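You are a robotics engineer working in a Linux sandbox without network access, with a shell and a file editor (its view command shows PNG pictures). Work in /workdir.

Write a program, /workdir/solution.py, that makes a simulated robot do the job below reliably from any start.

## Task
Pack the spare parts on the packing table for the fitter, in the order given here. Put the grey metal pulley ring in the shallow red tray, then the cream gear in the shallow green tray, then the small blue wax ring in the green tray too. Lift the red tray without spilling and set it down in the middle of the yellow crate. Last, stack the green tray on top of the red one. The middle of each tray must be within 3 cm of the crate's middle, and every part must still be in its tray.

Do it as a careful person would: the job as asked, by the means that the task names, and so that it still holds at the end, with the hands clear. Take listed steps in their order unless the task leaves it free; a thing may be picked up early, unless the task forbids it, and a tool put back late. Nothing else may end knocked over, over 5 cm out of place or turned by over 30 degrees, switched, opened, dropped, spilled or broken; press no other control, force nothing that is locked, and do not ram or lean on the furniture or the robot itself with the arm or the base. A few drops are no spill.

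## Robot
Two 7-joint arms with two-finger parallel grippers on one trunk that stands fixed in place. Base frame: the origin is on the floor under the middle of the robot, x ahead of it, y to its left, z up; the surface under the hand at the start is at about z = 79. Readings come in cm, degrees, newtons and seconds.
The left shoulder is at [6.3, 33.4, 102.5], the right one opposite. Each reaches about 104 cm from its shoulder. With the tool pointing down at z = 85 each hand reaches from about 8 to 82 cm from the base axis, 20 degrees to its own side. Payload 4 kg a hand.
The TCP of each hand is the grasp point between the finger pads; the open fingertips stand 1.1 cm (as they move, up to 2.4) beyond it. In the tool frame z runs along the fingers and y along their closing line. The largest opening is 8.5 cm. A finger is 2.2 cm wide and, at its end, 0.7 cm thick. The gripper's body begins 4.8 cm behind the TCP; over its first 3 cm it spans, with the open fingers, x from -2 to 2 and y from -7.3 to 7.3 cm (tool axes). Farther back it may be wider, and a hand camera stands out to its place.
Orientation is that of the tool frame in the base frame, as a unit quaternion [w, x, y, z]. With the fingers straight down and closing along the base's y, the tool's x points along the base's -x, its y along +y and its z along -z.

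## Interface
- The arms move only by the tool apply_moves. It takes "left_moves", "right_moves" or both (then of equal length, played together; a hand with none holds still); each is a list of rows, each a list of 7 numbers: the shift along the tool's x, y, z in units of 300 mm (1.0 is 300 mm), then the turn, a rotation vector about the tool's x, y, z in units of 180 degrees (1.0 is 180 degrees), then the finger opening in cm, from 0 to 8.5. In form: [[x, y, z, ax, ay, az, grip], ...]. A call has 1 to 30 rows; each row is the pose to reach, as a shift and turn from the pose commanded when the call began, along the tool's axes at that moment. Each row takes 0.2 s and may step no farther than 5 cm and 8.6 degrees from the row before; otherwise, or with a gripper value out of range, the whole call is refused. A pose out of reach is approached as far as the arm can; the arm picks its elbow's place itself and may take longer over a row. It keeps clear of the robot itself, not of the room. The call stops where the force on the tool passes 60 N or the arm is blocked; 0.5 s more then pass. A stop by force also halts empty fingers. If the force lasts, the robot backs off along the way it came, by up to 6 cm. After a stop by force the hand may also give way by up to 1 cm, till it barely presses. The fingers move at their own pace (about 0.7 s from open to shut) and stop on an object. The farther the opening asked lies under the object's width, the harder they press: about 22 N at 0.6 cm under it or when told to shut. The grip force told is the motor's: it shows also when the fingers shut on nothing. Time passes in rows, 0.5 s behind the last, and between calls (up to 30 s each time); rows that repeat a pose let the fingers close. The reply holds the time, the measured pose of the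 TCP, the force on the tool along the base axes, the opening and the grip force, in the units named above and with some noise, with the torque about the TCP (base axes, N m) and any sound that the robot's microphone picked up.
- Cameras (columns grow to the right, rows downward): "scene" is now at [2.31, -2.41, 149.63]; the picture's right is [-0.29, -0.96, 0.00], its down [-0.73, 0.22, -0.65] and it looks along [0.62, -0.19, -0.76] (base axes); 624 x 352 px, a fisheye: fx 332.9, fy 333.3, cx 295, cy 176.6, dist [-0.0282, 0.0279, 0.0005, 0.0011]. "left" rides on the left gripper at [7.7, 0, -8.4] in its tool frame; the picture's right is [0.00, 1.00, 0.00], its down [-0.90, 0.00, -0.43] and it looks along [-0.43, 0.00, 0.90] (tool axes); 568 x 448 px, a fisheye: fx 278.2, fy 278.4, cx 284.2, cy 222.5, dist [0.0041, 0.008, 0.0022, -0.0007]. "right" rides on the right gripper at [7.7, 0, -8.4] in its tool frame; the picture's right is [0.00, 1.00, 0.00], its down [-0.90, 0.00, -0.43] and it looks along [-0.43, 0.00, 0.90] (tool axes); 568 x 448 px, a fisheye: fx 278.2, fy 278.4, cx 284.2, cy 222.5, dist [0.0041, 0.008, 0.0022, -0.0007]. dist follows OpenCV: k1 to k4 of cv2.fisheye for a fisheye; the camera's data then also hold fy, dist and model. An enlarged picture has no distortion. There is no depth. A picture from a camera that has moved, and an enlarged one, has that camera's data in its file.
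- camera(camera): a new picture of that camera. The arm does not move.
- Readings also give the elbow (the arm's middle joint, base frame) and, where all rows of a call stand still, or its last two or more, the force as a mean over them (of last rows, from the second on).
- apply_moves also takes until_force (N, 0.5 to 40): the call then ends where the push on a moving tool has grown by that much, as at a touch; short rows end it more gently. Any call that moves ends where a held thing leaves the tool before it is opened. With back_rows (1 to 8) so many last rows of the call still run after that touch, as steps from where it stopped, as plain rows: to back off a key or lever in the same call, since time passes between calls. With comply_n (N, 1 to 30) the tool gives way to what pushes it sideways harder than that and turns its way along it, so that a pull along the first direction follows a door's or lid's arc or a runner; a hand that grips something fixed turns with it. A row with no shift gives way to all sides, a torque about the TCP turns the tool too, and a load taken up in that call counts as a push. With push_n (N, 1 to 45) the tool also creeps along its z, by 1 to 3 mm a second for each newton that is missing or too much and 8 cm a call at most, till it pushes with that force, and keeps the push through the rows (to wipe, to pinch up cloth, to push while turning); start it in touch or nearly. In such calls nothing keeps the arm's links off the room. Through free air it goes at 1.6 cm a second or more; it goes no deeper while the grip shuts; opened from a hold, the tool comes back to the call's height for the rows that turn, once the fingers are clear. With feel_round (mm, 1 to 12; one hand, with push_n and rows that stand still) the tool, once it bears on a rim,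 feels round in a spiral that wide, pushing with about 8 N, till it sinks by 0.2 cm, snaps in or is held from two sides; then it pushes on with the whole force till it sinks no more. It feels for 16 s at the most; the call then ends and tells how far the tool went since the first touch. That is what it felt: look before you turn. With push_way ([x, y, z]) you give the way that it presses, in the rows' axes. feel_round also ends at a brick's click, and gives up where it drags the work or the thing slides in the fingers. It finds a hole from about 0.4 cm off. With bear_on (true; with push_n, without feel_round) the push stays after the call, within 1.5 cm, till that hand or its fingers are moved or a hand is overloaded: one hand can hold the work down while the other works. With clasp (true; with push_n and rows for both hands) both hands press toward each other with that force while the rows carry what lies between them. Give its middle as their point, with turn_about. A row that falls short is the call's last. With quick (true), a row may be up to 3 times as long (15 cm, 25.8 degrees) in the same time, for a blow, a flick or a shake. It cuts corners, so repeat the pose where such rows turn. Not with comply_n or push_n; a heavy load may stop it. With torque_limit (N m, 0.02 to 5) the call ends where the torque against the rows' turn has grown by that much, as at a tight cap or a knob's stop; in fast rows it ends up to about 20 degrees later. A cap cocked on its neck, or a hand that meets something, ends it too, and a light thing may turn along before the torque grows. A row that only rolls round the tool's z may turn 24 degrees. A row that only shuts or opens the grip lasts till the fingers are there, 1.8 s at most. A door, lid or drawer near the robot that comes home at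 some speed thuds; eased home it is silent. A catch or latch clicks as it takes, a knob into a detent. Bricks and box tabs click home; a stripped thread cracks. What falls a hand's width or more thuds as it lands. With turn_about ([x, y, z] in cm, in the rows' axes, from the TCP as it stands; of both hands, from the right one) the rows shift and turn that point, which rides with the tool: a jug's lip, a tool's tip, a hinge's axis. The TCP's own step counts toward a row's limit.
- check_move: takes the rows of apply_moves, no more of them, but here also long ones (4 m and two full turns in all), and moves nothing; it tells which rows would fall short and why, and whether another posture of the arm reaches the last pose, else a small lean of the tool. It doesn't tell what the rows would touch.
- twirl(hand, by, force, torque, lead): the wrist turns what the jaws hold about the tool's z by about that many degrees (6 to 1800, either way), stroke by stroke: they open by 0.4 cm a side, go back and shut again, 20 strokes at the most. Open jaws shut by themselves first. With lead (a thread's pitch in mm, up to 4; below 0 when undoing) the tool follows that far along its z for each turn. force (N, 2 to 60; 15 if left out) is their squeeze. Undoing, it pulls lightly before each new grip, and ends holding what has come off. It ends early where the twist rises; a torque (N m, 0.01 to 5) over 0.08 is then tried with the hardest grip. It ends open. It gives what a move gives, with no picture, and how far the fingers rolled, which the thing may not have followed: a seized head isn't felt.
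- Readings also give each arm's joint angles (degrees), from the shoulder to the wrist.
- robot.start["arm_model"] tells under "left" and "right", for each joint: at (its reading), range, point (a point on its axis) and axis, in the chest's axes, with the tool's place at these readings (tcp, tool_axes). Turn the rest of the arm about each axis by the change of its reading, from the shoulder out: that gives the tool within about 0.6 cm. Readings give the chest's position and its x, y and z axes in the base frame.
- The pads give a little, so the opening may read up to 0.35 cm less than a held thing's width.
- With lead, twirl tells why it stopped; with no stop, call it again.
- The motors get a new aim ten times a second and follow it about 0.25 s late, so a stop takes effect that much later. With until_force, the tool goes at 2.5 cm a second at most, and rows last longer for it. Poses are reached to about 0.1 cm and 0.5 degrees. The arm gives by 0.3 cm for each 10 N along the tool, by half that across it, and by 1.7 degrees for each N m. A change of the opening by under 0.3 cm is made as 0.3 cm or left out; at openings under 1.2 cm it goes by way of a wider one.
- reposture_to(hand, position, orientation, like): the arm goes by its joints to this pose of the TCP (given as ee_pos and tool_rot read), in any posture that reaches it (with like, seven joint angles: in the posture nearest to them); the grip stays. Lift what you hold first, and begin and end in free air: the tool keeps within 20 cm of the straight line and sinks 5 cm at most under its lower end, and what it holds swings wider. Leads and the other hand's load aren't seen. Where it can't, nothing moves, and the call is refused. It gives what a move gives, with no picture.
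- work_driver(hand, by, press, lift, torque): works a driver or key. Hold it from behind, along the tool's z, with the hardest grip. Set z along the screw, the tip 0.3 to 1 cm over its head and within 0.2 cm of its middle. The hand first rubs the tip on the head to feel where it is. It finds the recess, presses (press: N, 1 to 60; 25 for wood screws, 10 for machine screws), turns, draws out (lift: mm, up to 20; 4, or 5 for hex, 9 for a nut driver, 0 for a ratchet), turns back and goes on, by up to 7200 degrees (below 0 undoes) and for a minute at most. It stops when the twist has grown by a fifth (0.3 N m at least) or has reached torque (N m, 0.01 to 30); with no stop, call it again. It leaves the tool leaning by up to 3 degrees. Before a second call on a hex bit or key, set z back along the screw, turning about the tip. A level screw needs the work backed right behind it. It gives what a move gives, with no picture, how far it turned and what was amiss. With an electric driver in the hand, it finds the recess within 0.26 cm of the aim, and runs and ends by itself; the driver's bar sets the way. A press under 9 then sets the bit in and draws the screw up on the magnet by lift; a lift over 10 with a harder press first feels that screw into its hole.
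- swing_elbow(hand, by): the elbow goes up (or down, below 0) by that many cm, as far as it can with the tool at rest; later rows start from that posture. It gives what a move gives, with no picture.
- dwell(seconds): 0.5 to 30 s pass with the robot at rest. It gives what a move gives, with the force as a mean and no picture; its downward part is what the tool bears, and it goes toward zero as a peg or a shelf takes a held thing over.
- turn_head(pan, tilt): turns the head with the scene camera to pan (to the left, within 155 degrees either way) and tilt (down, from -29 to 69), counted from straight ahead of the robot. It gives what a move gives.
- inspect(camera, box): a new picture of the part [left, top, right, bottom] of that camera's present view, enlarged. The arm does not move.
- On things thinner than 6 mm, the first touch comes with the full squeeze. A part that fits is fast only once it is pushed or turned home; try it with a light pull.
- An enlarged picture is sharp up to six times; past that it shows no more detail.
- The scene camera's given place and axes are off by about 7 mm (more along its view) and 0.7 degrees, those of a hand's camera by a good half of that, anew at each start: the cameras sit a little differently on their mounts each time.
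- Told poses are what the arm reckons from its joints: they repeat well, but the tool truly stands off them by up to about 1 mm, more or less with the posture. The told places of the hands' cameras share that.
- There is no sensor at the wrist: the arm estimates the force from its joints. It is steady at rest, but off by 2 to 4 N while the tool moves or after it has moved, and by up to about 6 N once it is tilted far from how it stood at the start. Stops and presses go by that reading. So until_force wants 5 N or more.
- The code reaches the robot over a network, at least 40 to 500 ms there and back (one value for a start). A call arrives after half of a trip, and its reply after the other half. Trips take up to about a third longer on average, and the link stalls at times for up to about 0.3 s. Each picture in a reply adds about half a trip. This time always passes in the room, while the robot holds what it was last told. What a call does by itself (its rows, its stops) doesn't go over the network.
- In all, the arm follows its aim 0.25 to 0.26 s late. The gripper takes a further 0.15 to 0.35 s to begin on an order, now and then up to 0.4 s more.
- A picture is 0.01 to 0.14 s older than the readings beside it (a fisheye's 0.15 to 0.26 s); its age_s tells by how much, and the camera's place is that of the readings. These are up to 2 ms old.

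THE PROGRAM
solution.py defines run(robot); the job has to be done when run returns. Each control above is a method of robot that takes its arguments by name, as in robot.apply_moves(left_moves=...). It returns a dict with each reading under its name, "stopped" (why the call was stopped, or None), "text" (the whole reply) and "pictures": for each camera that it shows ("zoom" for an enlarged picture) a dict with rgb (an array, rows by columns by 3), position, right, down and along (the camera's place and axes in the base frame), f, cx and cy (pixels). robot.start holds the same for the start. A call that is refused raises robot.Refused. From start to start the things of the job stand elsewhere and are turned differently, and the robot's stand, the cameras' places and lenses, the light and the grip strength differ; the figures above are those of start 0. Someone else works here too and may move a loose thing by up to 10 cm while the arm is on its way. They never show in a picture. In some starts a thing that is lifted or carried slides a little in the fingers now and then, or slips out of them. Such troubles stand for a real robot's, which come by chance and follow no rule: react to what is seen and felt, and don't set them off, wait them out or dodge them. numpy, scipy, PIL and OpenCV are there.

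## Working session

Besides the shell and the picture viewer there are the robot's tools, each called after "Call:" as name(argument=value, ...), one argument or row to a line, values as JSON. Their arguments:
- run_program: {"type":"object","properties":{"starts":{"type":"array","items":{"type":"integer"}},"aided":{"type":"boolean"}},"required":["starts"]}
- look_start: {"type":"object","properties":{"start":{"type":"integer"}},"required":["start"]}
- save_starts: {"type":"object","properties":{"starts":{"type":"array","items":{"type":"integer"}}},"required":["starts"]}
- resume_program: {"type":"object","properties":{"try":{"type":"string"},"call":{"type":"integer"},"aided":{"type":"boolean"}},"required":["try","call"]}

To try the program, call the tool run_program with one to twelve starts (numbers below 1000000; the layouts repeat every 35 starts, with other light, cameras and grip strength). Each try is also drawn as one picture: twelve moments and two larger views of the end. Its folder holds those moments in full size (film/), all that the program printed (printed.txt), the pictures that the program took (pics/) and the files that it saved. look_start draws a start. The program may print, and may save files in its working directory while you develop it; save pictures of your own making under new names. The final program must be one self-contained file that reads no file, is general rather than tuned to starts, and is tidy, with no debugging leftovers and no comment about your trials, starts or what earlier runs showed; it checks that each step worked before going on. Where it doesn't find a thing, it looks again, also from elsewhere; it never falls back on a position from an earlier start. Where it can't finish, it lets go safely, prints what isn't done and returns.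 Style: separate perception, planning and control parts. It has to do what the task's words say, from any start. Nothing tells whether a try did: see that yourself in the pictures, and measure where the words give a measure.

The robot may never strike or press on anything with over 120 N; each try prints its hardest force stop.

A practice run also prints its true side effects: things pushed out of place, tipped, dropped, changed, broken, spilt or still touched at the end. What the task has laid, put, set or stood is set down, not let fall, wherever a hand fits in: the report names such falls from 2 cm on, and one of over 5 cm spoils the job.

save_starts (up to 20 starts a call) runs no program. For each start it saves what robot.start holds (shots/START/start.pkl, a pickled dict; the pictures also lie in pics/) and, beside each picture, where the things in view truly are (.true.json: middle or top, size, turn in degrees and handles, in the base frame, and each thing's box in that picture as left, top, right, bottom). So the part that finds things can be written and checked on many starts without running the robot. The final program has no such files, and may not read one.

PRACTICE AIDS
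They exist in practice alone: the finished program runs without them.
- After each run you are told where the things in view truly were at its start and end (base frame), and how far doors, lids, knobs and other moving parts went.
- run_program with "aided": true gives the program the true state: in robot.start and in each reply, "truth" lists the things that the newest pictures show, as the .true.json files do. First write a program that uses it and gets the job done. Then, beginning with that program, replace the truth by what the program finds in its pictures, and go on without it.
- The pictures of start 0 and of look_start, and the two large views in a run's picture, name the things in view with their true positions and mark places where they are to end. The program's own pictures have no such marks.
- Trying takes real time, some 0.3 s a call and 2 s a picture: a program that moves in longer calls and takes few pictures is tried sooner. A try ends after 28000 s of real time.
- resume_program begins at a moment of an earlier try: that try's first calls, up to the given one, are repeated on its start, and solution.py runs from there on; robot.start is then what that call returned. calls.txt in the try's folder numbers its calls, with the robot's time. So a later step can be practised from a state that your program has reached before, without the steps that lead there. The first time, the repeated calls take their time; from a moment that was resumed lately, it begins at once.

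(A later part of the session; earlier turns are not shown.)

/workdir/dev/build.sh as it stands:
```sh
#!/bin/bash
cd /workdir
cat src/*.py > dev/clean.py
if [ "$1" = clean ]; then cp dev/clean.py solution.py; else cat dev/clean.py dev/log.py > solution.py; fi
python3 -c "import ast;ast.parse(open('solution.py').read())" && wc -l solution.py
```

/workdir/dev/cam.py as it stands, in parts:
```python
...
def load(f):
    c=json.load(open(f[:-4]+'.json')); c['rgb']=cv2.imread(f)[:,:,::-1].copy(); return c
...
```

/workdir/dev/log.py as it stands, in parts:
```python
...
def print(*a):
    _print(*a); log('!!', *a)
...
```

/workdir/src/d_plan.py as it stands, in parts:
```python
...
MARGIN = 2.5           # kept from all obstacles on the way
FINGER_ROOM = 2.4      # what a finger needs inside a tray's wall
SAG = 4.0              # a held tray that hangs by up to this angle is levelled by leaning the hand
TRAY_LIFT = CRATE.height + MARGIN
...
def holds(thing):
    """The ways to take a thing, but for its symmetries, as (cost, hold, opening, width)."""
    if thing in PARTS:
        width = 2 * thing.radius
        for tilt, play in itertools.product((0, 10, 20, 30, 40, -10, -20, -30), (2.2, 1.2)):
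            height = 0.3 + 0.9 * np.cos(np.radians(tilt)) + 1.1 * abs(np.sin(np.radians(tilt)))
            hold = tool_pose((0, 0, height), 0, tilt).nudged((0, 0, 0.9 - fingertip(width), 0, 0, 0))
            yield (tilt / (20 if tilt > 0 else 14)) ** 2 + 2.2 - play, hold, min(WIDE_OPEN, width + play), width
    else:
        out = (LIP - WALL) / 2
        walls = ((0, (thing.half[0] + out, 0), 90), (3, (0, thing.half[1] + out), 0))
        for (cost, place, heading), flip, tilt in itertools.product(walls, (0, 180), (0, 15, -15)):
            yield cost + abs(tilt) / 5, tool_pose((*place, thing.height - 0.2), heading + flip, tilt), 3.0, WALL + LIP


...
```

```bash
cd /workdir && cat > dev/slides.py <<'EOF'
import glob,re,collections
import numpy as np
stats=collections.defaultdict(list)
for d in sorted(glob.glob('runs/*')):
    try: L=open(d+'/dev.txt').read().splitlines()
    except FileNotFoundError: continue
    inj=any('INJECTED' in l for l in L)
    cur=None;held=[];plan=None;gf=None
    def flush():
        global held
        if held and plan: stats[plan[0]].append((d,plan[1],gf,held))
        held=[]
    for l in L:
        m=re.match(r'\s+plan (.*?): (\w+) at \[(.*?)\] h(\S+) tilt(\S+)',l)
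        if m:
            flush(); plan=(m.group(1),int(m.group(5)))
        if 'INJECTED' in l:
            flush(); plan=None
        m=re.search(r'HELD \[(.*?)\] tilt (\S+)',l)
        if m and l.startswith('#'):
            held.append((np.array(m.group(1).split(),float),float(m.group(2)),'left the tool' in l, 'G ->' in l, float(re.search(r' w (\S+)',l).group(1))))
            if len(held)==1: gf=re.search(r'gf (\S+)',l).group(1)
    flush()
for k,v in stats.items():
    lost=[x for x in v if any(h[2] for h in x[3])]
    print(k,len(v),'lost',len(lost))
    first=np.array([x[3][0][0] for x in v if x not in lost]) if False else None
    for d,tilt,gf,held in v:
        hs=[h for h in held if not h[3]]
        if not hs: continue
        if any(h[2] for h in held):
            print('   LOST',d,'tilt',tilt); continue
        a=np.array([h[0] for h in hs])
        nominal={'gear':1.0,'pulley ring':0.56,'wax ring':1.72}.get(k)
        dev=np.abs(a-a[0]).max(axis=0)
        if dev.max()>0.3 or (nominal and (abs(a[:,2]-nominal).max()>0.3 or abs(a[:,0]).max()>0.45)) or max(h[1] for h in hs)>5:
            print('   slide',d,'tilt',tilt,'gf',gf,[ (h[0].tolist(),h[1]) for h in (hs[0],hs[-1])])
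EOF
python3 dev/slides.py | cut -c1-200
```

```text
pulley ring 87 lost 3
   slide runs/011_start11 tilt 20 gf 28 [([-0.09, 0.03, 0.99], 0.0), ([-0.1, 0.08, 0.97], 0.0)]
   LOST runs/011_start2 tilt 0
   LOST runs/011_start2 tilt 0
   slide runs/011_start25 tilt 40 gf 36 [([-0.39, -0.03, 1.09], 0.0), ([-0.43, 0.0, 1.14], 0.0)]
   slide runs/011_start31 tilt 30 gf 32 [([-0.28, -0.0, 0.98], 0.0), ([-0.33, 0.03, 0.96], 0.0)]
   slide runs/011_start4 tilt 30 gf 26 [([-0.23, -0.05, 1.02], 0.0), ([-0.25, -0.02, 1.05], 1.0)]
   slide runs/011_start7 tilt 20 gf 24 [([-0.1, 0.02, 0.89], 0.0), ([-0.12, 0.01, 0.87], 0.0)]
   slide runs/011_start9 tilt 10 gf 38 [([0.11, 0.01, 0.82], 0.0), ([0.14, -0.07, 1.06], 2.0)]
   slide runs/014_start12 tilt 40 gf 32 [([-0.33, -0.01, 1.03], 1.0), ([-0.36, 0.08, 1.04], 0.0)]
   slide runs/014_start16 tilt 20 gf 36 [([0.11, -0.03, 1.19], 4.0), ([0.12, -0.07, 1.19], 4.0)]
   slide runs/014_start18 tilt 30 gf 22 [([-0.43, 0.0, 0.94], 1.0), ([-0.43, -0.03, 0.93], 0.0)]
   slide runs/014_start19 tilt 30 gf 22 [([-0.27, -0.03, 1.09], 0.0), ([-0.21, -0.05, 1.03], 0.0)]
   slide runs/014_start20 tilt 20 gf 36 [([-0.1, -0.09, 0.89], 1.0), ([-0.06, 0.02, 0.88], 0.0)]
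   slide runs/014_start5 tilt 30 gf 33 [([-0.35, 0.03, 1.04], 0.0), ([-0.33, -0.03, 0.97], 0.0)]
   slide runs/015_start14 tilt 20 gf 29 [([-0.37, 0.09, 0.96], 1.0), ([-0.36, 0.06, 0.91], 0.0)]
   slide runs/016_start22 tilt 20 gf 34 [([0.02, -0.02, 0.92], 0.0), ([0.03, -0.03, 0.91], 0.0)]
   slide runs/016_start27 tilt 40 gf 31 [([-0.42, -0.03, 0.89], 0.0), ([-0.49, -0.04, 0.94], 1.0)]
   slide runs/016_start28 tilt 10 gf 28 [([0.05, -0.01, 0.84], 0.0), ([0.05, 0.03, 0.9], 0.0)]
   LOST runs/016_start29 tilt 0
   slide runs/016_start30 tilt 10 gf 35 [([0.13, -0.01, 1.39], 4.0), ([0.17, 0.07, 1.42], 4.0)]
   slide runs/017_start100 tilt 10 gf 41 [([-0.09, 0.02, 1.42], 3.0), ([-0.12, 0.03, 1.41], 3.0)]
   slide runs/017_start101 tilt 30 gf 41 [([-0.26, 0.04, 0.91], 0.0), ([-0.29, -0.03, 0.92], 1.0)]
   slide runs/017_start109 tilt 40 gf 38 [([-0.39, 0.01, 0.93], 0.0), ([-0.41, -0.01, 0.97], 0.0)]
   slide runs/017_start110 tilt 20 gf 22 [([-0.13, -0.03, 1.15], 1.0), ([-0.1, -0.07, 1.14], 1.0)]
   slide runs/018_start22 tilt 20 gf 35 [([-0.07, -0.06, 0.93], 0.0), ([-0.05, -0.04, 0.98], 0.0)]
   slide runs/018_start28 tilt 10 gf 29 [([0.02, 0.09, 0.77], 0.0), ([-0.34, 2.07, 7.9], 0.0)]
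   slide runs/018_start34 tilt 10 gf 22 [([0.03, 0.03, 0.78], 0.0), ([-5.96, -0.06, 6.43], 0.0)]
   slide runs/019_start21 tilt 10 gf 31 [([-0.07, -0.13, 0.92], 1.0), ([-0.04, -0.09, 0.96], 1.0)]
   slide runs/019_start24 tilt 20 gf 30 [([-0.13, -0.07, 0.96], 0.0), ([-1.24, -2.3, 7.89], 0.0)]
   slide runs/019_start24 tilt 20 gf 30 [([-0.18, 0.06, 0.81], 0.0), ([-0.21, 0.02, 0.87], 0.0)]
   slide runs/019_start34 tilt 10 gf 22 [([-0.02, 0.01, 0.79], 0.0), ([-8.75, 4.43, 9.79], 53.0)]
   slide runs/020_start21 tilt 10 gf 31 [([-0.11, -0.16, 0.83], 1.0), ([1.14, 0.05, 6.13], 37.0)]
   slide runs/020_start21 tilt 0 gf 30 [([-0.04, -0.06, -1.32], 36.0), ([-0.05, -0.04, -1.22], 36.0)]
   slide runs/022_start202 tilt 40 gf 21 [([-0.46, 0.07, 0.83], 0.0), ([-0.41, 0.05, 0.92], 0.0)]
   slide runs/023_start18 tilt 30 gf 21 [([-0.32, -0.01, 0.92], 0.0), ([-0.39, -0.04, 0.87], 0.0)]
   slide runs/023_start19 tilt 20 gf 22 [([-0.17, 0.01, 0.95], 0.0), ([-0.16, -0.04, 0.91], 0.0)]
   slide runs/023_start202 tilt 40 gf 20 [([-0.53, 0.03, 1.04], 1.0), ([-0.55, 0.0, 1.04], 0.0)]
   slide runs/023_start34 tilt 10 gf 22 [([0.08, 0.05, 0.87], 0.0), ([0.06, 0.04, 0.78], 0.0)]
   slide runs/024_start19 tilt 20 gf 22 [([-0.2, 0.03, 0.95], 0.0), ([-0.18, 0.01, 0.91], 0.0)]
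   slide runs/024_start202 tilt 40 gf 19 [([-0.51, 0.02, 1.09], 0.0), ([-0.52, -0.01, 1.05], 1.0)]
   slide runs/026_start19 tilt 20 gf 22 [([-0.06, -0.03, 0.8], 0.0), ([-0.09, -0.04, 0.91], 0.0)]
   slide runs/026_start30 tilt 0 gf 35 [([-0.02, -0.02, 1.1], 1.0), ([-0.01, 0.04, 1.16], 1.0)]
   slide runs/027_start110 tilt 20 gf 22 [([-0.05, 0.09, 0.92], 1.0), ([-0.07, 0.03, 0.87], 0.0)]
   slide runs/027_start18 tilt 30 gf 22 [([-0.32, -0.01, 0.86], 0.0), ([-0.28, -0.0, 0.88], 0.0)]
   slide runs/027_start19 tilt 20 gf 22 [([-0.08, -0.01, 0.89], 0.0), ([-0.11, -0.05, 0.92], 0.0)]
gear 89 lost 7
   slide runs/011_start25 tilt 40 gf 37 [([-0.33, 0.05, 1.45], 0.0), ([-0.32, 0.04, 1.4], 0.0)]
   slide runs/011_start6 tilt 20 gf 21 [([-0.14, -0.06, 1.34], 0.0), ([-0.05, -0.05, 1.36], 0.0)]
   slide runs/014_start12 tilt 20 gf 32 [([-0.08, 0.02, 1.31], 0.0), ([-0.15, -0.05, 1.3], 0.0)]
   slide runs/014_start18 tilt 40 gf 22 [([-0.41, 0.08, 1.32], 0.0), ([-0.4, 0.05, 1.37], 1.0)]
   slide runs/014_start32 tilt 30 gf 38 [([-0.35, -0.04, 1.39], 0.0), ([-0.36, -0.05, 1.38], 0.0)]
   slide runs/014_start5 tilt 30 gf 33 [([-0.14, 0.05, 1.36], 1.0), ([-0.18, -0.0, 1.35], 0.0)]
   slide runs/016_start14 tilt 30 gf 30 [([-0.29, -0.09, 1.44], 0.0), ([-0.27, -0.02, 1.43], 0.0)]
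   slide runs/016_start23 tilt 20 gf 34 [([-0.12, -0.04, 1.4], 1.0), ([-0.12, 0.02, 1.38], 0.0)]
   slide runs/016_start26 tilt 0 gf 38 [([0.12, -0.04, 1.78], 1.0), ([0.19, -0.01, 1.8], 1.0)]
   slide runs/016_start27 tilt 20 gf 31 [([-0.17, -0.01, 1.38], 1.0), ([-0.14, -0.02, 1.37], 0.0)]
   slide runs/016_start29 tilt 10 gf 26 [([-0.27, -0.01, 1.6], 1.0), ([-0.3, -0.07, 1.56], 1.0)]
   LOST runs/017_start108 tilt 20
   slide runs/017_start110 tilt 30 gf 22 [([-0.28, -0.18, 1.38], 0.0), ([-0.22, -0.13, 1.33], 0.0)]
   slide runs/018_start23 tilt 20 gf 34 [([-0.11, -0.07, 1.41], 0.0), ([-0.13, -0.0, 1.34], 0.0)]
   slide runs/018_start28 tilt 10 gf 29 [([-0.07, -0.02, 1.22], 0.0), ([5.91, -2.99, 9.26], 180.0)]
   slide runs/018_start28 tilt 10 gf 29 [([-0.12, 0.07, 1.21], 179.0), ([-0.17, -0.04, 1.25], 179.0)]
   slide runs/018_start34 tilt 10 gf 22 [([-0.08, -0.07, 1.26], 0.0), ([-0.58, 0.51, 6.08], 53.0)]
   slide runs/018_start34 tilt 0 gf 22 [([0.33, -0.08, -1.05], 53.0), ([0.28, -0.07, -1.02], 53.0)]
   slide runs/019_start24 tilt 0 gf 30 [([0.08, 0.13, 1.05], 0.0), ([0.31, 0.35, 6.07], 47.0)]
   LOST runs/019_start28 tilt 10
   slide runs/019_start28 tilt 10 gf 29 [([-0.01, -0.01, 1.37], 0.0), ([0.01, 0.01, 1.38], 1.0)]
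   slide runs/020_start21 tilt 0 gf 31 [([0.06, 0.11, 1.01], 0.0), ([0.06, 0.14, 7.53], 0.0)]
   slide runs/020_start24 tilt 0 gf 30 [([-0.06, 0.07, 1.03], 0.0), ([-0.33, 0.66, 5.94], 47.0)]
   slide runs/020_start24 tilt 0 gf 30 [([0.83, 0.1, -0.86], 46.0), ([0.8, 0.09, -0.92], 46.0)]
   LOST runs/020_start29 tilt 10
   LOST runs/020_start29 tilt 10
   slide runs/023_start18 tilt 30 gf 22 [([-0.36, 0.08, 1.37], 0.0), ([-0.34, 0.06, 1.38], 0.0)]
   slide runs/023_start202 tilt 20 gf 20 [([-0.21, -0.01, 1.35], 0.0), ([-0.17, -0.01, 1.28], 0.0)]
   slide runs/027_start18 tilt 30 gf 22 [([-0.46, 0.02, 1.35], 1.0), ([-0.42, 0.05, 1.33], 0.0)]
   LOST runs/027_start26 tilt 0
   LOST runs/027_start26 tilt 0
   LOST runs/027_start26 tilt 0
   slide runs/027_start26 tilt 10 gf 38 [([0.18, 0.01, 0.94], 180.0), ([0.2, 0.0, 0.94], 180.0)]
wax ring 81 lost 1
   slide runs/011_start1 tilt 0 gf 24 [([-0.01, 0.05, 1.79], 0.0), ([-0.08, -0.05, 2.23], 0.0)]
   LOST runs/014_start15 tilt 0
   slide runs/018_start28 tilt 0 gf 29 [([-0.06, 0.05, 1.79], 0.0), ([-1.39, 0.11, 7.47], 90.0)]
   slide runs/018_start34 tilt 0 gf 22 [([0.02, -0.04, 1.75], 0.0), ([-3.63, -1.62, 8.76], 180.0)]
   slide runs/018_start34 tilt 0 gf 22 [([0.03, -0.05, 1.76], 180.0), ([-0.04, -0.07, 1.84], 179.0)]
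   slide runs/019_start28 tilt 0 gf 29 [([-0.06, -0.04, 1.73], 0.0), ([0.23, 1.83, 8.43], 0.0)]
   slide runs/020_start29 tilt 0 gf 27 [([-0.1, -0.1, 1.73], 1.0), ([0.65, -0.17, 8.33], 0.0)]
   slide runs/023_start18 tilt 10 gf 22 [([0.1, 0.05, 1.99], 0.0), ([0.1, -0.03, 2.02], 0.0)]
red tray 91 lost 0
   slide runs/011_start1 tilt 0 gf 24 [([-0.03, -10.18, 1.53], 0.0), ([-0.08, -10.18, 3.08], 2.0)]
   slide runs/011_start2 tilt 0 gf 35 [([-0.09, -10.17, 1.62], 0.0), ([-0.07, -10.17, 2.52], 0.0)]
   slide runs/014_start15 tilt 0 gf 39 [([0.05, 10.21, 1.8], 2.0), ([0.08, 10.11, 1.87], 7.0)]
   slide runs/014_start16 tilt 0 gf 37 [([-0.08, -10.18, 1.8], 1.0), ([-0.02, -10.16, 1.84], 6.0)]
   slide runs/014_start32 tilt 0 gf 38 [([-0.13, -8.74, 6.58], 25.0), ([-0.16, -9.72, 4.63], 8.0)]
   slide runs/016_start26 tilt 0 gf 40 [([-0.18, 10.14, 1.86], 2.0), ([-0.22, 10.14, 2.81], 1.0)]
   slide runs/016_start30 tilt 0 gf 36 [([0.01, 8.45, 6.88], 29.0), ([-0.08, 9.68, 4.47], 8.0)]
   slide runs/017_start100 tilt 0 gf 41 [([-0.01, 8.75, 5.99], 25.0), ([-0.02, 9.78, 4.1], 8.0)]
   slide runs/017_start107 tilt 0 gf 26 [([-0.02, 10.17, 1.87], 2.0), ([-0.01, 10.14, 2.46], 2.0)]
   slide runs/017_start108 tilt 0 gf 33 [([-0.14, 10.12, 1.83], 1.0), ([-0.13, 10.14, 2.41], 1.0)]
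   slide runs/018_start21 tilt 0 gf 31 [([-0.25, -10.19, 1.78], 2.0), ([-0.15, -9.25, 8.36], 0.0)]
   slide runs/018_start22 tilt 0 gf 35 [([0.07, -10.22, 1.79], 1.0), ([0.14, -9.03, 8.39], 0.0)]
   slide runs/020_start29 tilt 0 gf 27 [([-0.14, -10.17, 1.84], 2.0), ([-0.08, -10.1, 2.49], 0.0)]
   slide runs/026_start19 tilt 0 gf 22 [([-0.07, -10.21, 1.91], 2.0), ([-0.06, -10.11, 2.27], 2.0)]
   slide runs/026_start34 tilt 0 gf 22 [([0.07, -10.18, 1.87], 2.0), ([-0.09, -9.77, 4.07], 8.0)]
green tray 87 lost 0
   slide runs/011_start1 tilt 0 gf 23 [([-0.18, 10.22, 1.66], 0.0), ([-0.25, 9.97, 3.6], 0.0)]
   slide runs/011_start11 tilt 0 gf 28 [([-0.0, 10.14, 1.56], 0.0), ([0.01, 10.17, 1.78], 0.0)]
   slide runs/011_start2 tilt 0 gf 36 [([-0.05, 10.21, 1.68], 0.0), ([0.0, 10.15, 2.55], 1.0)]
   slide runs/011_start3 tilt 0 gf 24 [([-0.14, -10.17, 1.55], 0.0), ([0.03, -10.23, 1.81], 0.0)]
   slide runs/011_start31 tilt 0 gf 32 [([-0.18, 10.19, 1.53], 0.0), ([-0.18, 10.11, 1.83], 0.0)]
   slide runs/011_start4 tilt 0 gf 26 [([0.04, 10.17, 1.58], 0.0), ([-0.04, 10.22, 2.05], 1.0)]
   slide runs/011_start6 tilt 0 gf 22 [([-0.06, 10.15, 1.57], 0.0), ([0.02, 10.19, 1.82], 1.0)]
   slide runs/011_start9 tilt 0 gf 38 [([-0.05, 10.27, 1.53], 0.0), ([-0.13, 10.16, 1.8], 1.0)]
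   slide runs/014_start1 tilt 0 gf 24 [([-0.13, 7.04, 8.57], 40.0), ([-0.17, 9.8, 4.69], 8.0)]
   slide runs/014_start32 tilt 0 gf 38 [([-0.02, -10.28, 1.77], 2.0), ([0.0, -10.25, 2.21], 0.0)]
   slide runs/016_start26 tilt 0 gf 40 [([-0.05, 10.15, 1.78], 2.0), ([-0.03, 10.13, 3.16], 3.0)]
   slide runs/016_start28 tilt 0 gf 29 [([-0.0, -10.17, 1.83], 1.0), ([-0.03, -10.2, 3.05], 1.0)]
   slide runs/016_start30 tilt 0 gf 36 [([0.19, -10.19, 1.77], 2.0), ([0.17, -10.16, 2.21], 1.0)]
   slide runs/017_start100 tilt 0 gf 42 [([-0.03, -10.15, 1.8], 2.0), ([-0.19, -10.19, 3.03], 1.0)]
   slide runs/017_start101 tilt 0 gf 42 [([0.01, 10.18, 1.85], 1.0), ([-0.02, 10.18, 2.19], 1.0)]
   slide runs/017_start107 tilt 0 gf 26 [([-0.13, 10.17, 2.06], 2.0), ([-0.08, 10.14, 2.53], 2.0)]
   slide runs/018_start21 tilt 0 gf 30 [([-0.12, 10.29, 1.87], 2.0), ([0.07, 9.46, 8.3], 0.0)]
   slide runs/018_start22 tilt 0 gf 35 [([-0.09, -10.19, 1.72], 1.0), ([-0.07, -8.42, 15.21], 0.0)]
   slide runs/019_start28 tilt 0 gf 29 [([-0.06, -9.44, 4.95], 16.0), ([-0.1, -9.77, 4.28], 8.0)]
   slide runs/020_start29 tilt 0 gf 27 [([0.01, 10.16, 1.83], 2.0), ([0.11, 10.12, 2.99], 3.0)]
   slide runs/022_start202 tilt 0 gf 21 [([-0.15, -10.18, 2.62], 2.0), ([-0.1, -10.27, 3.25], 1.0)]
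   slide runs/023_start30 tilt 0 gf 36 [([0.05, -7.2, 1.59], 1.0), ([0.02, -7.16, 3.73], 1.0)]
   slide runs/024_start202 tilt 0 gf 21 [([-0.1, -10.27, 1.79], 1.0), ([-0.09, -10.24, 2.31], 1.0)]
   slide runs/026_start30 tilt 0 gf 35 [([-0.04, -7.19, 1.6], 1.0), ([0.1, -6.7, 4.44], 10.0)]
   slide runs/026_start30 tilt 0 gf 36 [([-0.04, 10.2, 1.74], 1.0), ([0.02, 10.2, 2.08], 3.0)]
   slide runs/027_start26 tilt 0 gf 40 [([-0.04, 10.18, 1.73], 1.0), ([-0.02, 10.17, 2.42], 1.0)]
```

```bash
cd /workdir && ls shots | tr '\n' ' '; python3 - <<'EOF'
import json,glob
names={}
for f in glob.glob('shots/*/pics/*.true.json')+glob.glob('shots/*/*.true.json'):
    t=json.load(open(f))
    if isinstance(t,dict): t=t.get('things',t)
    for x in t:
        names.setdefault(x['name'],[]).append((f,x))
for n,v in names.items(): print(n,len(v),{k:w for k,w in v[0][1].items() if k!='box'})
EOF
tail -15 runs/027_start26/dev.txt | cut -c1-250
```

```text
0 1 10 11 12 13 14 15 16 17 18 19 2 20 21 22 23 24 25 26 27 28 29 3 30 31 32 33 34 35 36 37 38 39 4 40 41 42 43 44 45 46 47 48 49 5 50 51 52 53 54 55 56 57 58 59 6 60 61 62 63 64 65 66 67 68 69 7 70 71 72 73 74 75 76 77 78 79 8 9 bare pulley 240 {'name': 'bare pulley', 'centre': [71.9, 33.6, 80.0], 'size': [8.0, 7.6, 2.0], 'yaw': 130.0, 'tilt': 0, 'foot_top_z': [79.0, 81.0]}
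failed sample tray 480 {'name': 'failed sample tray', 'top': [28.6, 54.5, 79.4], 'size': [18.4, 12.4], 'yaw': -90.0}
nylon change gear 240 {'name': 'nylon change gear', 'centre': [71.4, -18.3, 80.1], 'size': [5.9, 5.9, 2.2], 'yaw': 120.0, 'tilt': 0, 'foot_top_z': [79.0, 81.2]}
passed sample tray 480 {'name': 'passed sample tray', 'top': [38.1, -26.4, 79.4], 'size': [18.4, 12.4], 'yaw': -90.0}
wax ring 240 {'name': 'wax ring', 'centre': [53.4, -19.1, 79.8], 'size': [3.9, 3.9, 1.6], 'yaw': 35.0, 'tilt': 0, 'foot_top_z': [79.0, 80.6]}
steamed yarn crate 450 {'name': 'steamed yarn crate', 'top': [39.7, 9.1, 79.4], 'size': [38.4, 24.4], 'yaw': -167.0}
cartridge fuse 63 {'name': 'cartridge fuse', 'centre': [68.0, 28.1, 79.5], 'size': [3.8, 1.0, 1.0], 'yaw': -90.0, 'tilt': 0, 'foot_top_z': [79.0, 80.0]}
rust yarn ball 42 {'name': 'rust yarn ball', 'centre': [87.9, 8.5, 83.9], 'corners': [[93.4, 1.9, 83.8], [90.7, 16.5, 83.4], [82.5, 14.9, 84.1], [86.6, -0.4, 82.9]], 'top_z': 88.9}
#206 t332.8 R rows 13 -> [ 35.98 -19.75 103.37] h-156 tilt0 roll -3 (model 0) w 3.00 gf 0 F [0.0, 1.8, 0.7]   q [ -2   5 -28 104   3  71  -3] 
#207 camera {'camera': 'right'}
       sight yellow crate by right score 0.99 seen [18 21  1 23] range 33 ERR [-0.07 -0.05  0.  ] yaw 0.6 truetilt 0
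       sight green tray by right score 0.97 seen [16 15 20 22] range 29 ERR [-0.04  0.01  0.05] yaw 0.3 truetilt 0
       sight green tray by right score 0.97 seen [16 15 20 22] range 29 ERR [-0.04  0.01  0.05] yaw 0.3 truetilt 0
     spot green tray by right: [ 37.76 -18.99  82.9 ] h81.3 tilt0.0 ERR [-0.04  0.01  0.05] yaw 0.3 truetilt 0  cpu 0.1
     spot gear by right: [ 38.42 -16.21  83.3 ] h-0.0 tilt0.0 ERR [0.02 0.09 0.  ] truetilt 180 [0.65, 0.69, 0.66, 0.67] cpu 0.1
     spot wax ring by right: [ 37.22 -22.91  83.3 ] h-0.0 tilt0.0 ERR [0.02 0.09 0.  ] truetilt 0 [0.92, 0.85, 0.92, 0.94] cpu 0.1
#208 t336.8 R rows 14 -> [ 27.91 -51.93 106.06] h135 tilt0 roll -5 (model -5) w 3.00 gf 0 F [0.9, 0.7, 1.6]   q [-34  -2   6 106   1  76  -5] 
END bare pulley [38.8, -13.3, 80.8] -81.0 0
END nylon change gear [38.4, -16.3, 84.4] -50.0 180
END wax ring [37.2, -23.0, 84.1] -150.0 0
END failed sample tray [37.8, -19.0, 81.1] 81.0 0
END passed sample tray [37.8, -19.0, 84.6] -99.0 0
END steamed yarn crate [39.3, -19.2, 84.0] -99.0 0
```

View /workdir/runs/027_start26/film.png

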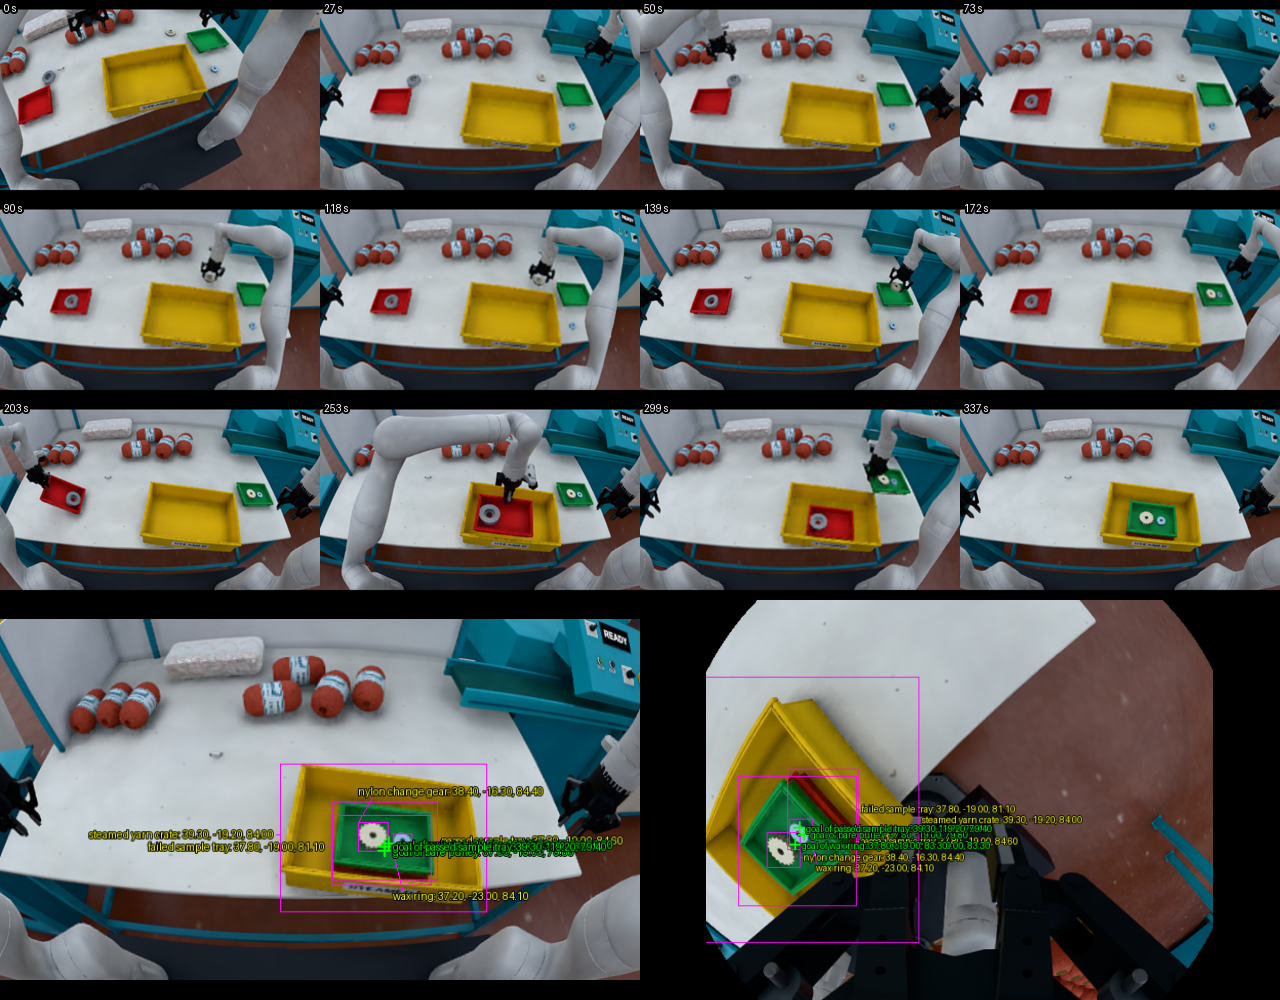

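```bash
cd /workdir && python3 - <<'EOF'
import re
p='src/d_plan.py'
s=open(p).read()
s=s.replace("""height = 0.3 + 0.9 * np.cos(np.radians(tilt)) + 1.1 * abs(np.sin(np.radians(tilt)))""",
"""height = TIP_GAP + 0.9 * np.cos(np.radians(tilt)) + 1.1 * abs(np.sin(np.radians(tilt)))""")
s=s.replace("""FINGER_ROOM = 2.4      # what a finger needs inside a tray's wall
""","""TIP_GAP = 0.1          # left under the fingertips, which take a flat part as deep as they can
FINGER_ROOM = 2.4      # what a finger needs inside a tray's wall
""")
open(p,'w').write(s)
EOF
dev/build.sh && grep -n "TIP_GAP" solution.py && grep -c INJECTED solution.py
```

```text
1592 solution.py
710:TIP_GAP = 0.1          # left under the fingertips, which take a flat part as deep as they can
906:            height = TIP_GAP + 0.9 * np.cos(np.radians(tilt)) + 1.1 * abs(np.sin(np.radians(tilt)))
0
```

Call:
run_program(
  starts=[26,29,28,108,8,32,0,2,202,203,30,100],
  aided=true,
)

```text
start 26: the program ran to its end; ended at 282 s after 177 calls; force stops 0; side effects: none; picture: runs/028_start26/film.png
truly, at the start (base frame, cm): bare pulley middle [65.1, 31.7, 80.0], turned 91.0 degrees; failed sample tray top [50.0, 41.2, 79.4], turned -90.0 degrees; nylon change gear middle [68.6, -43.1, 80.1], turned 145.0 degrees; passed sample tray top [55.1, -61.2, 79.4], turned -90.0 degrees; wax ring middle [35.7, -53.1, 79.8], turned -142.0 degrees; failed sample tray middle [50.0, 41.2, 80.7], turned -90.0 degrees; steamed yarn crate top [39.3, -19.2, 79.4], turned -99.0 degrees; passed sample tray middle [55.1, -61.2, 80.7], turned -90.0 degrees; steamed yarn crate middle [39.3, -19.2, 84.0], turned -99.0 degrees; cartridge fuse middle [68.0, 23.7, 79.5], turned -90.0 degrees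; rust yarn ball middle [87.9, 8.5, 83.9]; rust yarn ball middle [90.5, -10.1, 83.9]
truly, at the end (base frame, cm): bare pulley middle [39.3, -19.0, 80.8], turned 97.0 degrees; failed sample tray top [39.2, -19.0, 79.8], turned -99.0 degrees; nylon change gear middle [40.3, -12.6, 84.4], turned -74.0 degrees; passed sample tray top [39.3, -18.9, 83.3], turned 80.0 degrees; wax ring middle [39.1, -17.7, 84.1], turned 63.0 degrees; failed sample tray middle [39.2, -19.0, 81.1], turned -99.0 degrees; steamed yarn crate top [39.3, -19.2, 79.4], turned -99.0 degrees; passed sample tray middle [39.3, -18.9, 84.6], turned 80.0 degrees; steamed yarn crate middle [39.3, -19.2, 84.0], turned -99.0 degrees
The green tray: it tipped as it was lifted.

start 29: the program ran to its end; ended at 248 s after 137 calls; force stops 0; side effects: none; picture: runs/028_start29/film.png
truly, at the start (base frame, cm): bare pulley middle [74.4, 41.1, 80.0], turned 4.0 degrees; failed sample tray top [36.8, 37.4, 79.4], turned -90.0 degrees; nylon change gear middle [75.7, -45.0, 80.1], turned -8.0 degrees; passed sample tray top [33.6, -56.8, 79.4], turned -90.0 degrees; wax ring middle [46.7, -39.7, 79.8], turned 128.0 degrees; failed sample tray middle [36.8, 37.4, 80.7], turned -90.0 degrees; steamed yarn crate top [51.6, -8.6, 79.4], turned 21.0 degrees; passed sample tray middle [33.6, -56.8, 80.7], turned -90.0 degrees; steamed yarn crate middle [51.6, -8.6, 84.0], turned 21.0 degrees; cartridge fuse middle [68.0, 33.3, 79.5], turned -90.0 degrees
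truly, at the end (base frame, cm): bare pulley middle [51.7, -9.0, 80.8], turned -65.0 degrees; failed sample tray top [51.7, -8.8, 79.8], turned -159.0 degrees; nylon change gear middle [49.1, -10.1, 84.4], turned 75.0 degrees; passed sample tray top [51.8, -9.0, 83.3], turned 21.0 degrees; wax ring middle [55.6, -7.7, 84.1], turned -172.0 degrees; failed sample tray middle [51.7, -8.8, 81.1], turned -159.0 degrees; steamed yarn crate top [51.6, -8.6, 79.4], turned 21.0 degrees; passed sample tray middle [51.8, -9.0, 84.6], turned 21.0 degrees

start 28: the program ran to its end; ended at 318 s after 163 calls; force stops 0; side effects: none; picture: runs/028_start28/film.png
truly, at the start (base frame, cm): bare pulley middle [75.5, 26.2, 80.0], turned 157.0 degrees; failed sample tray top [39.1, 54.5, 79.4], turned -90.0 degrees; nylon change gear middle [77.9, -37.1, 80.1], turned 6.0 degrees; passed sample tray top [57.1, -49.3, 79.4], turned -90.0 degrees; wax ring middle [33.0, -42.5, 79.8], turned 146.0 degrees; failed sample tray middle [39.1, 54.5, 80.7], turned -90.0 degrees; steamed yarn crate top [46.4, -5.9, 79.4], turned -18.0 degrees; passed sample tray middle [57.1, -49.3, 80.7], turned -90.0 degrees; steamed yarn crate middle [46.4, -5.9, 84.0], turned -18.0 degrees; cartridge fuse middle [63.0, 38.4, 79.5], turned -90.0 degrees
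truly, at the end (base frame, cm): bare pulley middle [46.5, -5.8, 80.8], turned 79.0 degrees; failed sample tray top [46.5, -5.7, 79.8], turned 162.0 degrees; nylon change gear middle [44.5, -4.5, 84.4], turned 33.0 degrees; passed sample tray top [46.7, -5.4, 83.3], turned -17.0 degrees; wax ring middle [39.5, -3.2, 84.1], turned -152.0 degrees; failed sample tray middle [46.5, -5.7, 81.1], turned 162.0 degrees; steamed yarn crate top [46.4, -5.9, 79.4], turned -18.0 degrees; passed sample tray middle [46.7, -5.4, 84.6], turned -17.0 degrees
The gear: it slipped out of the fingers.
The green tray: it tipped as it was lifted.

start 108: the program ran to its end; ended at 308 s after 168 calls; force stops 0; side effects: none; picture: runs/028_start108/film.png
truly, at the start (base frame, cm): bare pulley middle [71.9, 33.6, 80.0], turned 130.0 degrees; failed sample tray top [28.6, 54.5, 79.4], turned -90.0 degrees; nylon change gear middle [71.4, -18.3, 80.1], turned 120.0 degrees; passed sample tray top [38.1, -26.4, 79.4], turned -90.0 degrees; wax ring middle [53.4, -19.1, 79.8], turned 35.0 degrees; failed sample tray middle [28.6, 54.5, 80.7], turned -90.0 degrees; steamed yarn crate top [39.7, 9.1, 79.4], turned -167.0 degrees; passed sample tray middle [38.1, -26.4, 80.7], turned -90.0 degrees; steamed yarn crate middle [39.7, 9.1, 84.0], turned -167.0 degrees; cartridge fuse middle [63.0, 56.9, 79.5], turned -90.0 degrees
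truly, at the end (base frame, cm): bare pulley middle [39.5, 9.1, 80.8], turned -175.0 degrees; failed sample tray top [39.6, 9.1, 79.8], turned -167.0 degrees; nylon change gear middle [42.5, 9.8, 84.4], turned 131.0 degrees; passed sample tray top [39.5, 9.2, 83.3], turned -167.0 degrees; wax ring middle [35.6, 8.0, 84.1], turned -5.0 degrees; failed sample tray middle [39.6, 9.1, 81.1], turned -167.0 degrees; steamed yarn crate top [39.7, 9.1, 79.4], turned -167.0 degrees; passed sample tray middle [39.5, 9.2, 84.6], turned -167.0 degrees; cartridge fuse middle [63.0, 56.9, 79.5], turned -90.0 degrees
The pulley ring: it slipped out of the fingers.
The pulley ring: it slipped out of the fingers.
The pulley ring: it slipped out of the fingers.

start 8: the program ran to its end; ended at 364 s after 166 calls; force stops 0; side effects: none; picture: runs/028_start8/film.png
truly, at the start (base frame, cm): bare pulley middle [69.1, 12.1, 80.0], turned -9.0 degrees; failed sample tray top [46.9, 26.5, 79.4], turned -90.0 degrees; nylon change gear middle [72.4, -38.8, 80.1], turned 140.0 degrees; passed sample tray top [41.7, -63.5, 79.4], turned -90.0 degrees; wax ring middle [29.6, -28.7, 79.8], turned -134.0 degrees; failed sample tray middle [46.9, 26.5, 80.7], turned -90.0 degrees; steamed yarn crate top [49.0, -14.3, 79.4], turned -90.0 degrees; passed sample tray middle [41.7, -63.5, 80.7], turned -90.0 degrees; steamed yarn crate middle [49.0, -14.3, 84.0], turned -90.0 degrees
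truly, at the end (base frame, cm): bare pulley middle [50.8, -20.1, 80.8], turned -113.0 degrees; failed sample tray top [50.6, -14.4, 79.8], turned -90.0 degrees; nylon change gear middle [50.7, -11.6, 84.4], turned 112.0 degrees; passed sample tray top [50.6, -14.5, 83.3], turned -90.0 degrees; wax ring middle [50.5, -18.5, 84.1], turned 159.0 degrees; failed sample tray middle [50.6, -14.4, 81.1], turned -90.0 degrees; steamed yarn crate top [49.0, -14.3, 79.4], turned -90.0 degrees; passed sample tray middle [50.6, -14.5, 84.6], turned -90.0 degrees
The pulley ring: it slipped out of the fingers.
The red tray: it tipped as it was lifted.

start 32: the program ran to its end; ended at 254 s after 149 calls; force stops 0; side effects: none; picture: runs/028_start32/film.png
truly, at the start (base frame, cm): bare pulley middle [58.0, 16.1, 80.0], turned -74.0 degrees; failed sample tray top [36.8, 26.1, 79.4], turned -90.0 degrees; nylon change gear middle [74.2, -70.6, 80.1], turned 44.0 degrees; passed sample tray top [54.4, -52.0, 79.4], turned -90.0 degrees; wax ring middle [33.2, -47.6, 79.8], turned 87.0 degrees; failed sample tray middle [36.8, 26.1, 80.7], turned -90.0 degrees; steamed yarn crate top [50.7, -18.9, 79.4], turned 0.0 degrees; passed sample tray middle [54.4, -52.0, 80.7], turned -90.0 degrees; steamed yarn crate middle [50.7, -18.9, 84.0], turned 0.0 degrees
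truly, at the end (base frame, cm): bare pulley middle [50.9, -19.0, 80.8], turned -149.0 degrees; failed sample tray top [50.9, -18.8, 79.8], turned -180.0 degrees; nylon change gear middle [53.4, -19.0, 84.4], turned 137.0 degrees; passed sample tray top [50.7, -18.9, 83.3], turned 0.0 degrees; wax ring middle [46.6, -18.9, 84.1], turned 165.0 degrees; failed sample tray middle [50.9, -18.8, 81.1], turned -180.0 degrees; steamed yarn crate top [50.7, -18.9, 79.4], turned 0.0 degrees; passed sample tray middle [50.7, -18.9, 84.6], turned 0.0 degrees
The green tray: it slipped out of the fingers.

start 0: the program ran to its end; ended at 313 s after 155 calls; force stops 0; side effects: none; picture: runs/028_start0/film.png
truly, at the start (base frame, cm): bare pulley middle [63.2, 38.1, 80.0], turned -25.0 degrees; failed sample tray top [37.5, 33.0, 79.4], turned -90.0 degrees; nylon change gear middle [75.7, -44.0, 80.1], turned -37.0 degrees; passed sample tray top [37.9, -60.0, 79.4], turned -90.0 degrees; wax ring middle [31.0, -38.3, 79.8], turned -72.0 degrees; failed sample tray middle [37.5, 33.0, 80.7], turned -90.0 degrees; steamed yarn crate top [43.5, -9.2, 79.4], turned 57.0 degrees; passed sample tray middle [37.9, -60.0, 80.7], turned -90.0 degrees; steamed yarn crate middle [43.5, -9.2, 84.0], turned 57.0 degrees
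truly, at the end (base frame, cm): bare pulley middle [43.6, -9.4, 80.8], turned -58.0 degrees; failed sample tray top [43.5, -9.3, 79.8], turned -124.0 degrees; nylon change gear middle [45.0, -6.6, 84.4], turned -101.0 degrees; passed sample tray top [43.4, -9.2, 83.3], turned -124.0 degrees; wax ring middle [41.3, -12.5, 84.1], turned -136.0 degrees; failed sample tray middle [43.5, -9.3, 81.1], turned -124.0 degrees; steamed yarn crate top [43.5, -9.2, 79.4], turned 56.0 degrees; passed sample tray middle [43.4, -9.2, 84.6], turned -124.0 degrees
The gear: something has been moved.

start 2: the program ran to its end; ended at 253 s after 153 calls; force stops 0; side effects: none; picture: runs/028_start2/film.png
truly, at the start (base frame, cm): bare pulley middle [52.4, 33.8, 80.0], turned -6.0 degrees; failed sample tray top [61.0, 55.3, 79.4], turned -90.0 degrees; nylon change gear middle [52.4, -43.9, 80.1], turned 108.0 degrees; passed sample tray top [68.0, -48.5, 79.4], turned -90.0 degrees; wax ring middle [40.0, -38.3, 79.8], turned -29.0 degrees; failed sample tray middle [61.0, 55.3, 80.7], turned -90.0 degrees; steamed yarn crate top [49.2, -2.5, 79.4], turned 86.0 degrees; passed sample tray middle [68.0, -48.5, 80.7], turned -90.0 degrees; steamed yarn crate middle [49.2, -2.5, 84.0], turned 86.0 degrees
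truly, at the end (base frame, cm): bare pulley middle [49.6, -2.6, 80.8], turned 5.0 degrees; failed sample tray top [49.5, -2.5, 79.8], turned -95.0 degrees; nylon change gear middle [49.4, -5.6, 84.4], turned 88.0 degrees; passed sample tray top [49.6, -2.6, 83.3], turned -95.0 degrees; wax ring middle [49.9, 1.4, 84.1], turned -52.0 degrees; failed sample tray middle [49.5, -2.5, 81.1], turned -95.0 degrees; steamed yarn crate top [49.2, -2.5, 79.4], turned 86.0 degrees; passed sample tray middle [49.6, -2.6, 84.6], turned -95.0 degrees

start 202: the program ran to its end; ended at 257 s after 149 calls; force stops 0; side effects: none; picture: runs/028_start202/film.png
truly, at the start (base frame, cm): bare pulley middle [90.2, 24.2, 80.0], turned 48.0 degrees; failed sample tray top [61.7, 54.6, 79.4], turned -90.0 degrees; nylon change gear middle [83.0, -36.5, 80.1], turned 115.0 degrees; passed sample tray top [60.3, -49.6, 79.4], turned -90.0 degrees; wax ring middle [34.4, -38.8, 79.8], turned -82.0 degrees; failed sample tray middle [61.7, 54.6, 80.7], turned -90.0 degrees; steamed yarn crate top [44.3, 5.7, 79.4], turned -177.0 degrees; passed sample tray middle [60.3, -49.6, 80.7], turned -90.0 degrees; steamed yarn crate middle [44.3, 5.7, 84.0], turned -177.0 degrees
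truly, at the end (base frame, cm): bare pulley middle [44.2, 5.6, 80.8], turned 7.0 degrees; failed sample tray top [44.1, 5.6, 79.8], turned -176.0 degrees; nylon change gear middle [47.1, 5.8, 84.4], turned 179.0 degrees; passed sample tray top [44.1, 5.5, 83.3], turned 4.0 degrees; wax ring middle [40.1, 5.2, 84.1], turned -18.0 degrees; failed sample tray middle [44.1, 5.6, 81.1], turned -176.0 degrees; steamed yarn crate top [44.3, 5.7, 79.4], turned -177.0 degrees; passed sample tray middle [44.1, 5.5, 84.6], turned 4.0 degrees

start 203: the program ran to its end; ended at 242 s after 141 calls; force stops 0; side effects: none; picture: runs/028_start203/film.png
truly, at the start (base frame, cm): bare pulley middle [75.5, 26.2, 80.0], turned 157.0 degrees; failed sample tray top [39.1, 54.5, 79.4], turned -90.0 degrees; nylon change gear middle [77.9, -37.1, 80.1], turned 6.0 degrees; passed sample tray top [57.1, -49.3, 79.4], turned -90.0 degrees; wax ring middle [33.0, -42.5, 79.8], turned 146.0 degrees; failed sample tray middle [39.1, 54.5, 80.7], turned -90.0 degrees; steamed yarn crate top [46.4, -5.9, 79.4], turned -18.0 degrees; passed sample tray middle [57.1, -49.3, 80.7], turned -90.0 degrees; cartridge fuse middle [63.0, 38.4, 79.5], turned -90.0 degrees; steamed yarn crate middle [46.4, -5.9, 84.0], turned -18.0 degrees
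truly, at the end (base frame, cm): bare pulley middle [46.6, -5.9, 80.8], turned 82.0 degrees; failed sample tray top [46.6, -5.7, 79.8], turned 162.0 degrees; nylon change gear middle [49.3, -6.6, 84.4], turned 33.0 degrees; passed sample tray top [46.6, -5.7, 83.3], turned -18.0 degrees; wax ring middle [42.8, -4.4, 84.1], turned -157.0 degrees; failed sample tray middle [46.6, -5.7, 81.1], turned 162.0 degrees; steamed yarn crate top [46.4, -5.9, 79.4], turned -18.0 degrees; passed sample tray middle [46.6, -5.7, 84.6], turned -18.0 degrees

start 30: the program ran to its end; ended at 316 s after 170 calls; force stops 0; side effects: none; picture: runs/028_start30/film.png
truly, at the start (base frame, cm): bare pulley middle [70.7, 31.2, 80.0], turned 59.0 degrees; failed sample tray top [30.3, 62.0, 79.4], turned -90.0 degrees; nylon change gear middle [67.2, -17.4, 80.1], turned 179.0 degrees; passed sample tray top [44.4, -36.9, 79.4], turned -90.0 degrees; wax ring middle [30.3, -31.6, 79.8], turned 150.0 degrees; failed sample tray middle [30.3, 62.0, 80.7], turned -90.0 degrees; steamed yarn crate top [38.7, 24.1, 79.4], turned -108.0 degrees; passed sample tray middle [44.4, -36.9, 80.7], turned -90.0 degrees; steamed yarn crate middle [38.7, 24.1, 84.0], turned -108.0 degrees
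truly, at the end (base frame, cm): bare pulley middle [38.8, 24.2, 80.8], turned 85.0 degrees; failed sample tray top [38.7, 24.1, 79.8], turned -108.0 degrees; nylon change gear middle [37.8, 21.3, 84.4], turned 124.0 degrees; passed sample tray top [38.6, 24.2, 83.3], turned -108.0 degrees; wax ring middle [39.8, 28.0, 84.1], turned 72.0 degrees; failed sample tray middle [38.7, 24.1, 81.1], turned -108.0 degrees; steamed yarn crate top [38.7, 24.1, 79.4], turned -108.0 degrees; passed sample tray middle [38.6, 24.2, 84.6], turned -108.0 degrees; steamed yarn crate middle [38.7, 24.1, 84.0], turned -108.0 degrees; cartridge fuse middle [63.0, 46.6, 79.5], turned -90.0 degrees
The pulley ring: something has been moved.
The gear: it slipped out of the fingers.

start 100: the program ran to its end; ended at 279 s after 159 calls; force stops 0; side effects: none; picture: runs/028_start100/film.png
truly, at the start (base frame, cm): bare pulley middle [70.7, 31.2, 80.0], turned 59.0 degrees; failed sample tray top [30.3, 62.0, 79.4], turned -90.0 degrees; nylon change gear middle [67.2, -17.4, 80.1], turned 179.0 degrees; passed sample tray top [44.4, -36.9, 79.4], turned -90.0 degrees; wax ring middle [30.3, -31.6, 79.8], turned 150.0 degrees; failed sample tray middle [30.3, 62.0, 80.7], turned -90.0 degrees; steamed yarn crate top [38.7, 24.1, 79.4], turned -108.0 degrees; passed sample tray middle [44.4, -36.9, 80.7], turned -90.0 degrees; steamed yarn crate middle [38.7, 24.1, 84.0], turned -108.0 degrees
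truly, at the end (base frame, cm): bare pulley middle [38.9, 24.1, 80.8], turned 84.0 degrees; failed sample tray top [38.8, 24.1, 79.8], turned -108.0 degrees; nylon change gear middle [37.8, 21.3, 84.4], turned 117.0 degrees; passed sample tray top [38.7, 24.1, 83.3], turned -107.0 degrees; wax ring middle [39.9, 27.8, 84.1], turned 79.0 degrees; failed sample tray middle [38.8, 24.1, 81.1], turned -108.0 degrees; steamed yarn crate top [38.7, 24.1, 79.4], turned -108.0 degrees; passed sample tray middle [38.7, 24.1, 84.6], turned -107.0 degrees; steamed yarn crate middle [38.7, 24.1, 84.0], turned -108.0 degrees; cartridge fuse middle [63.0, 46.6, 79.5], turned -90.0 degrees
```

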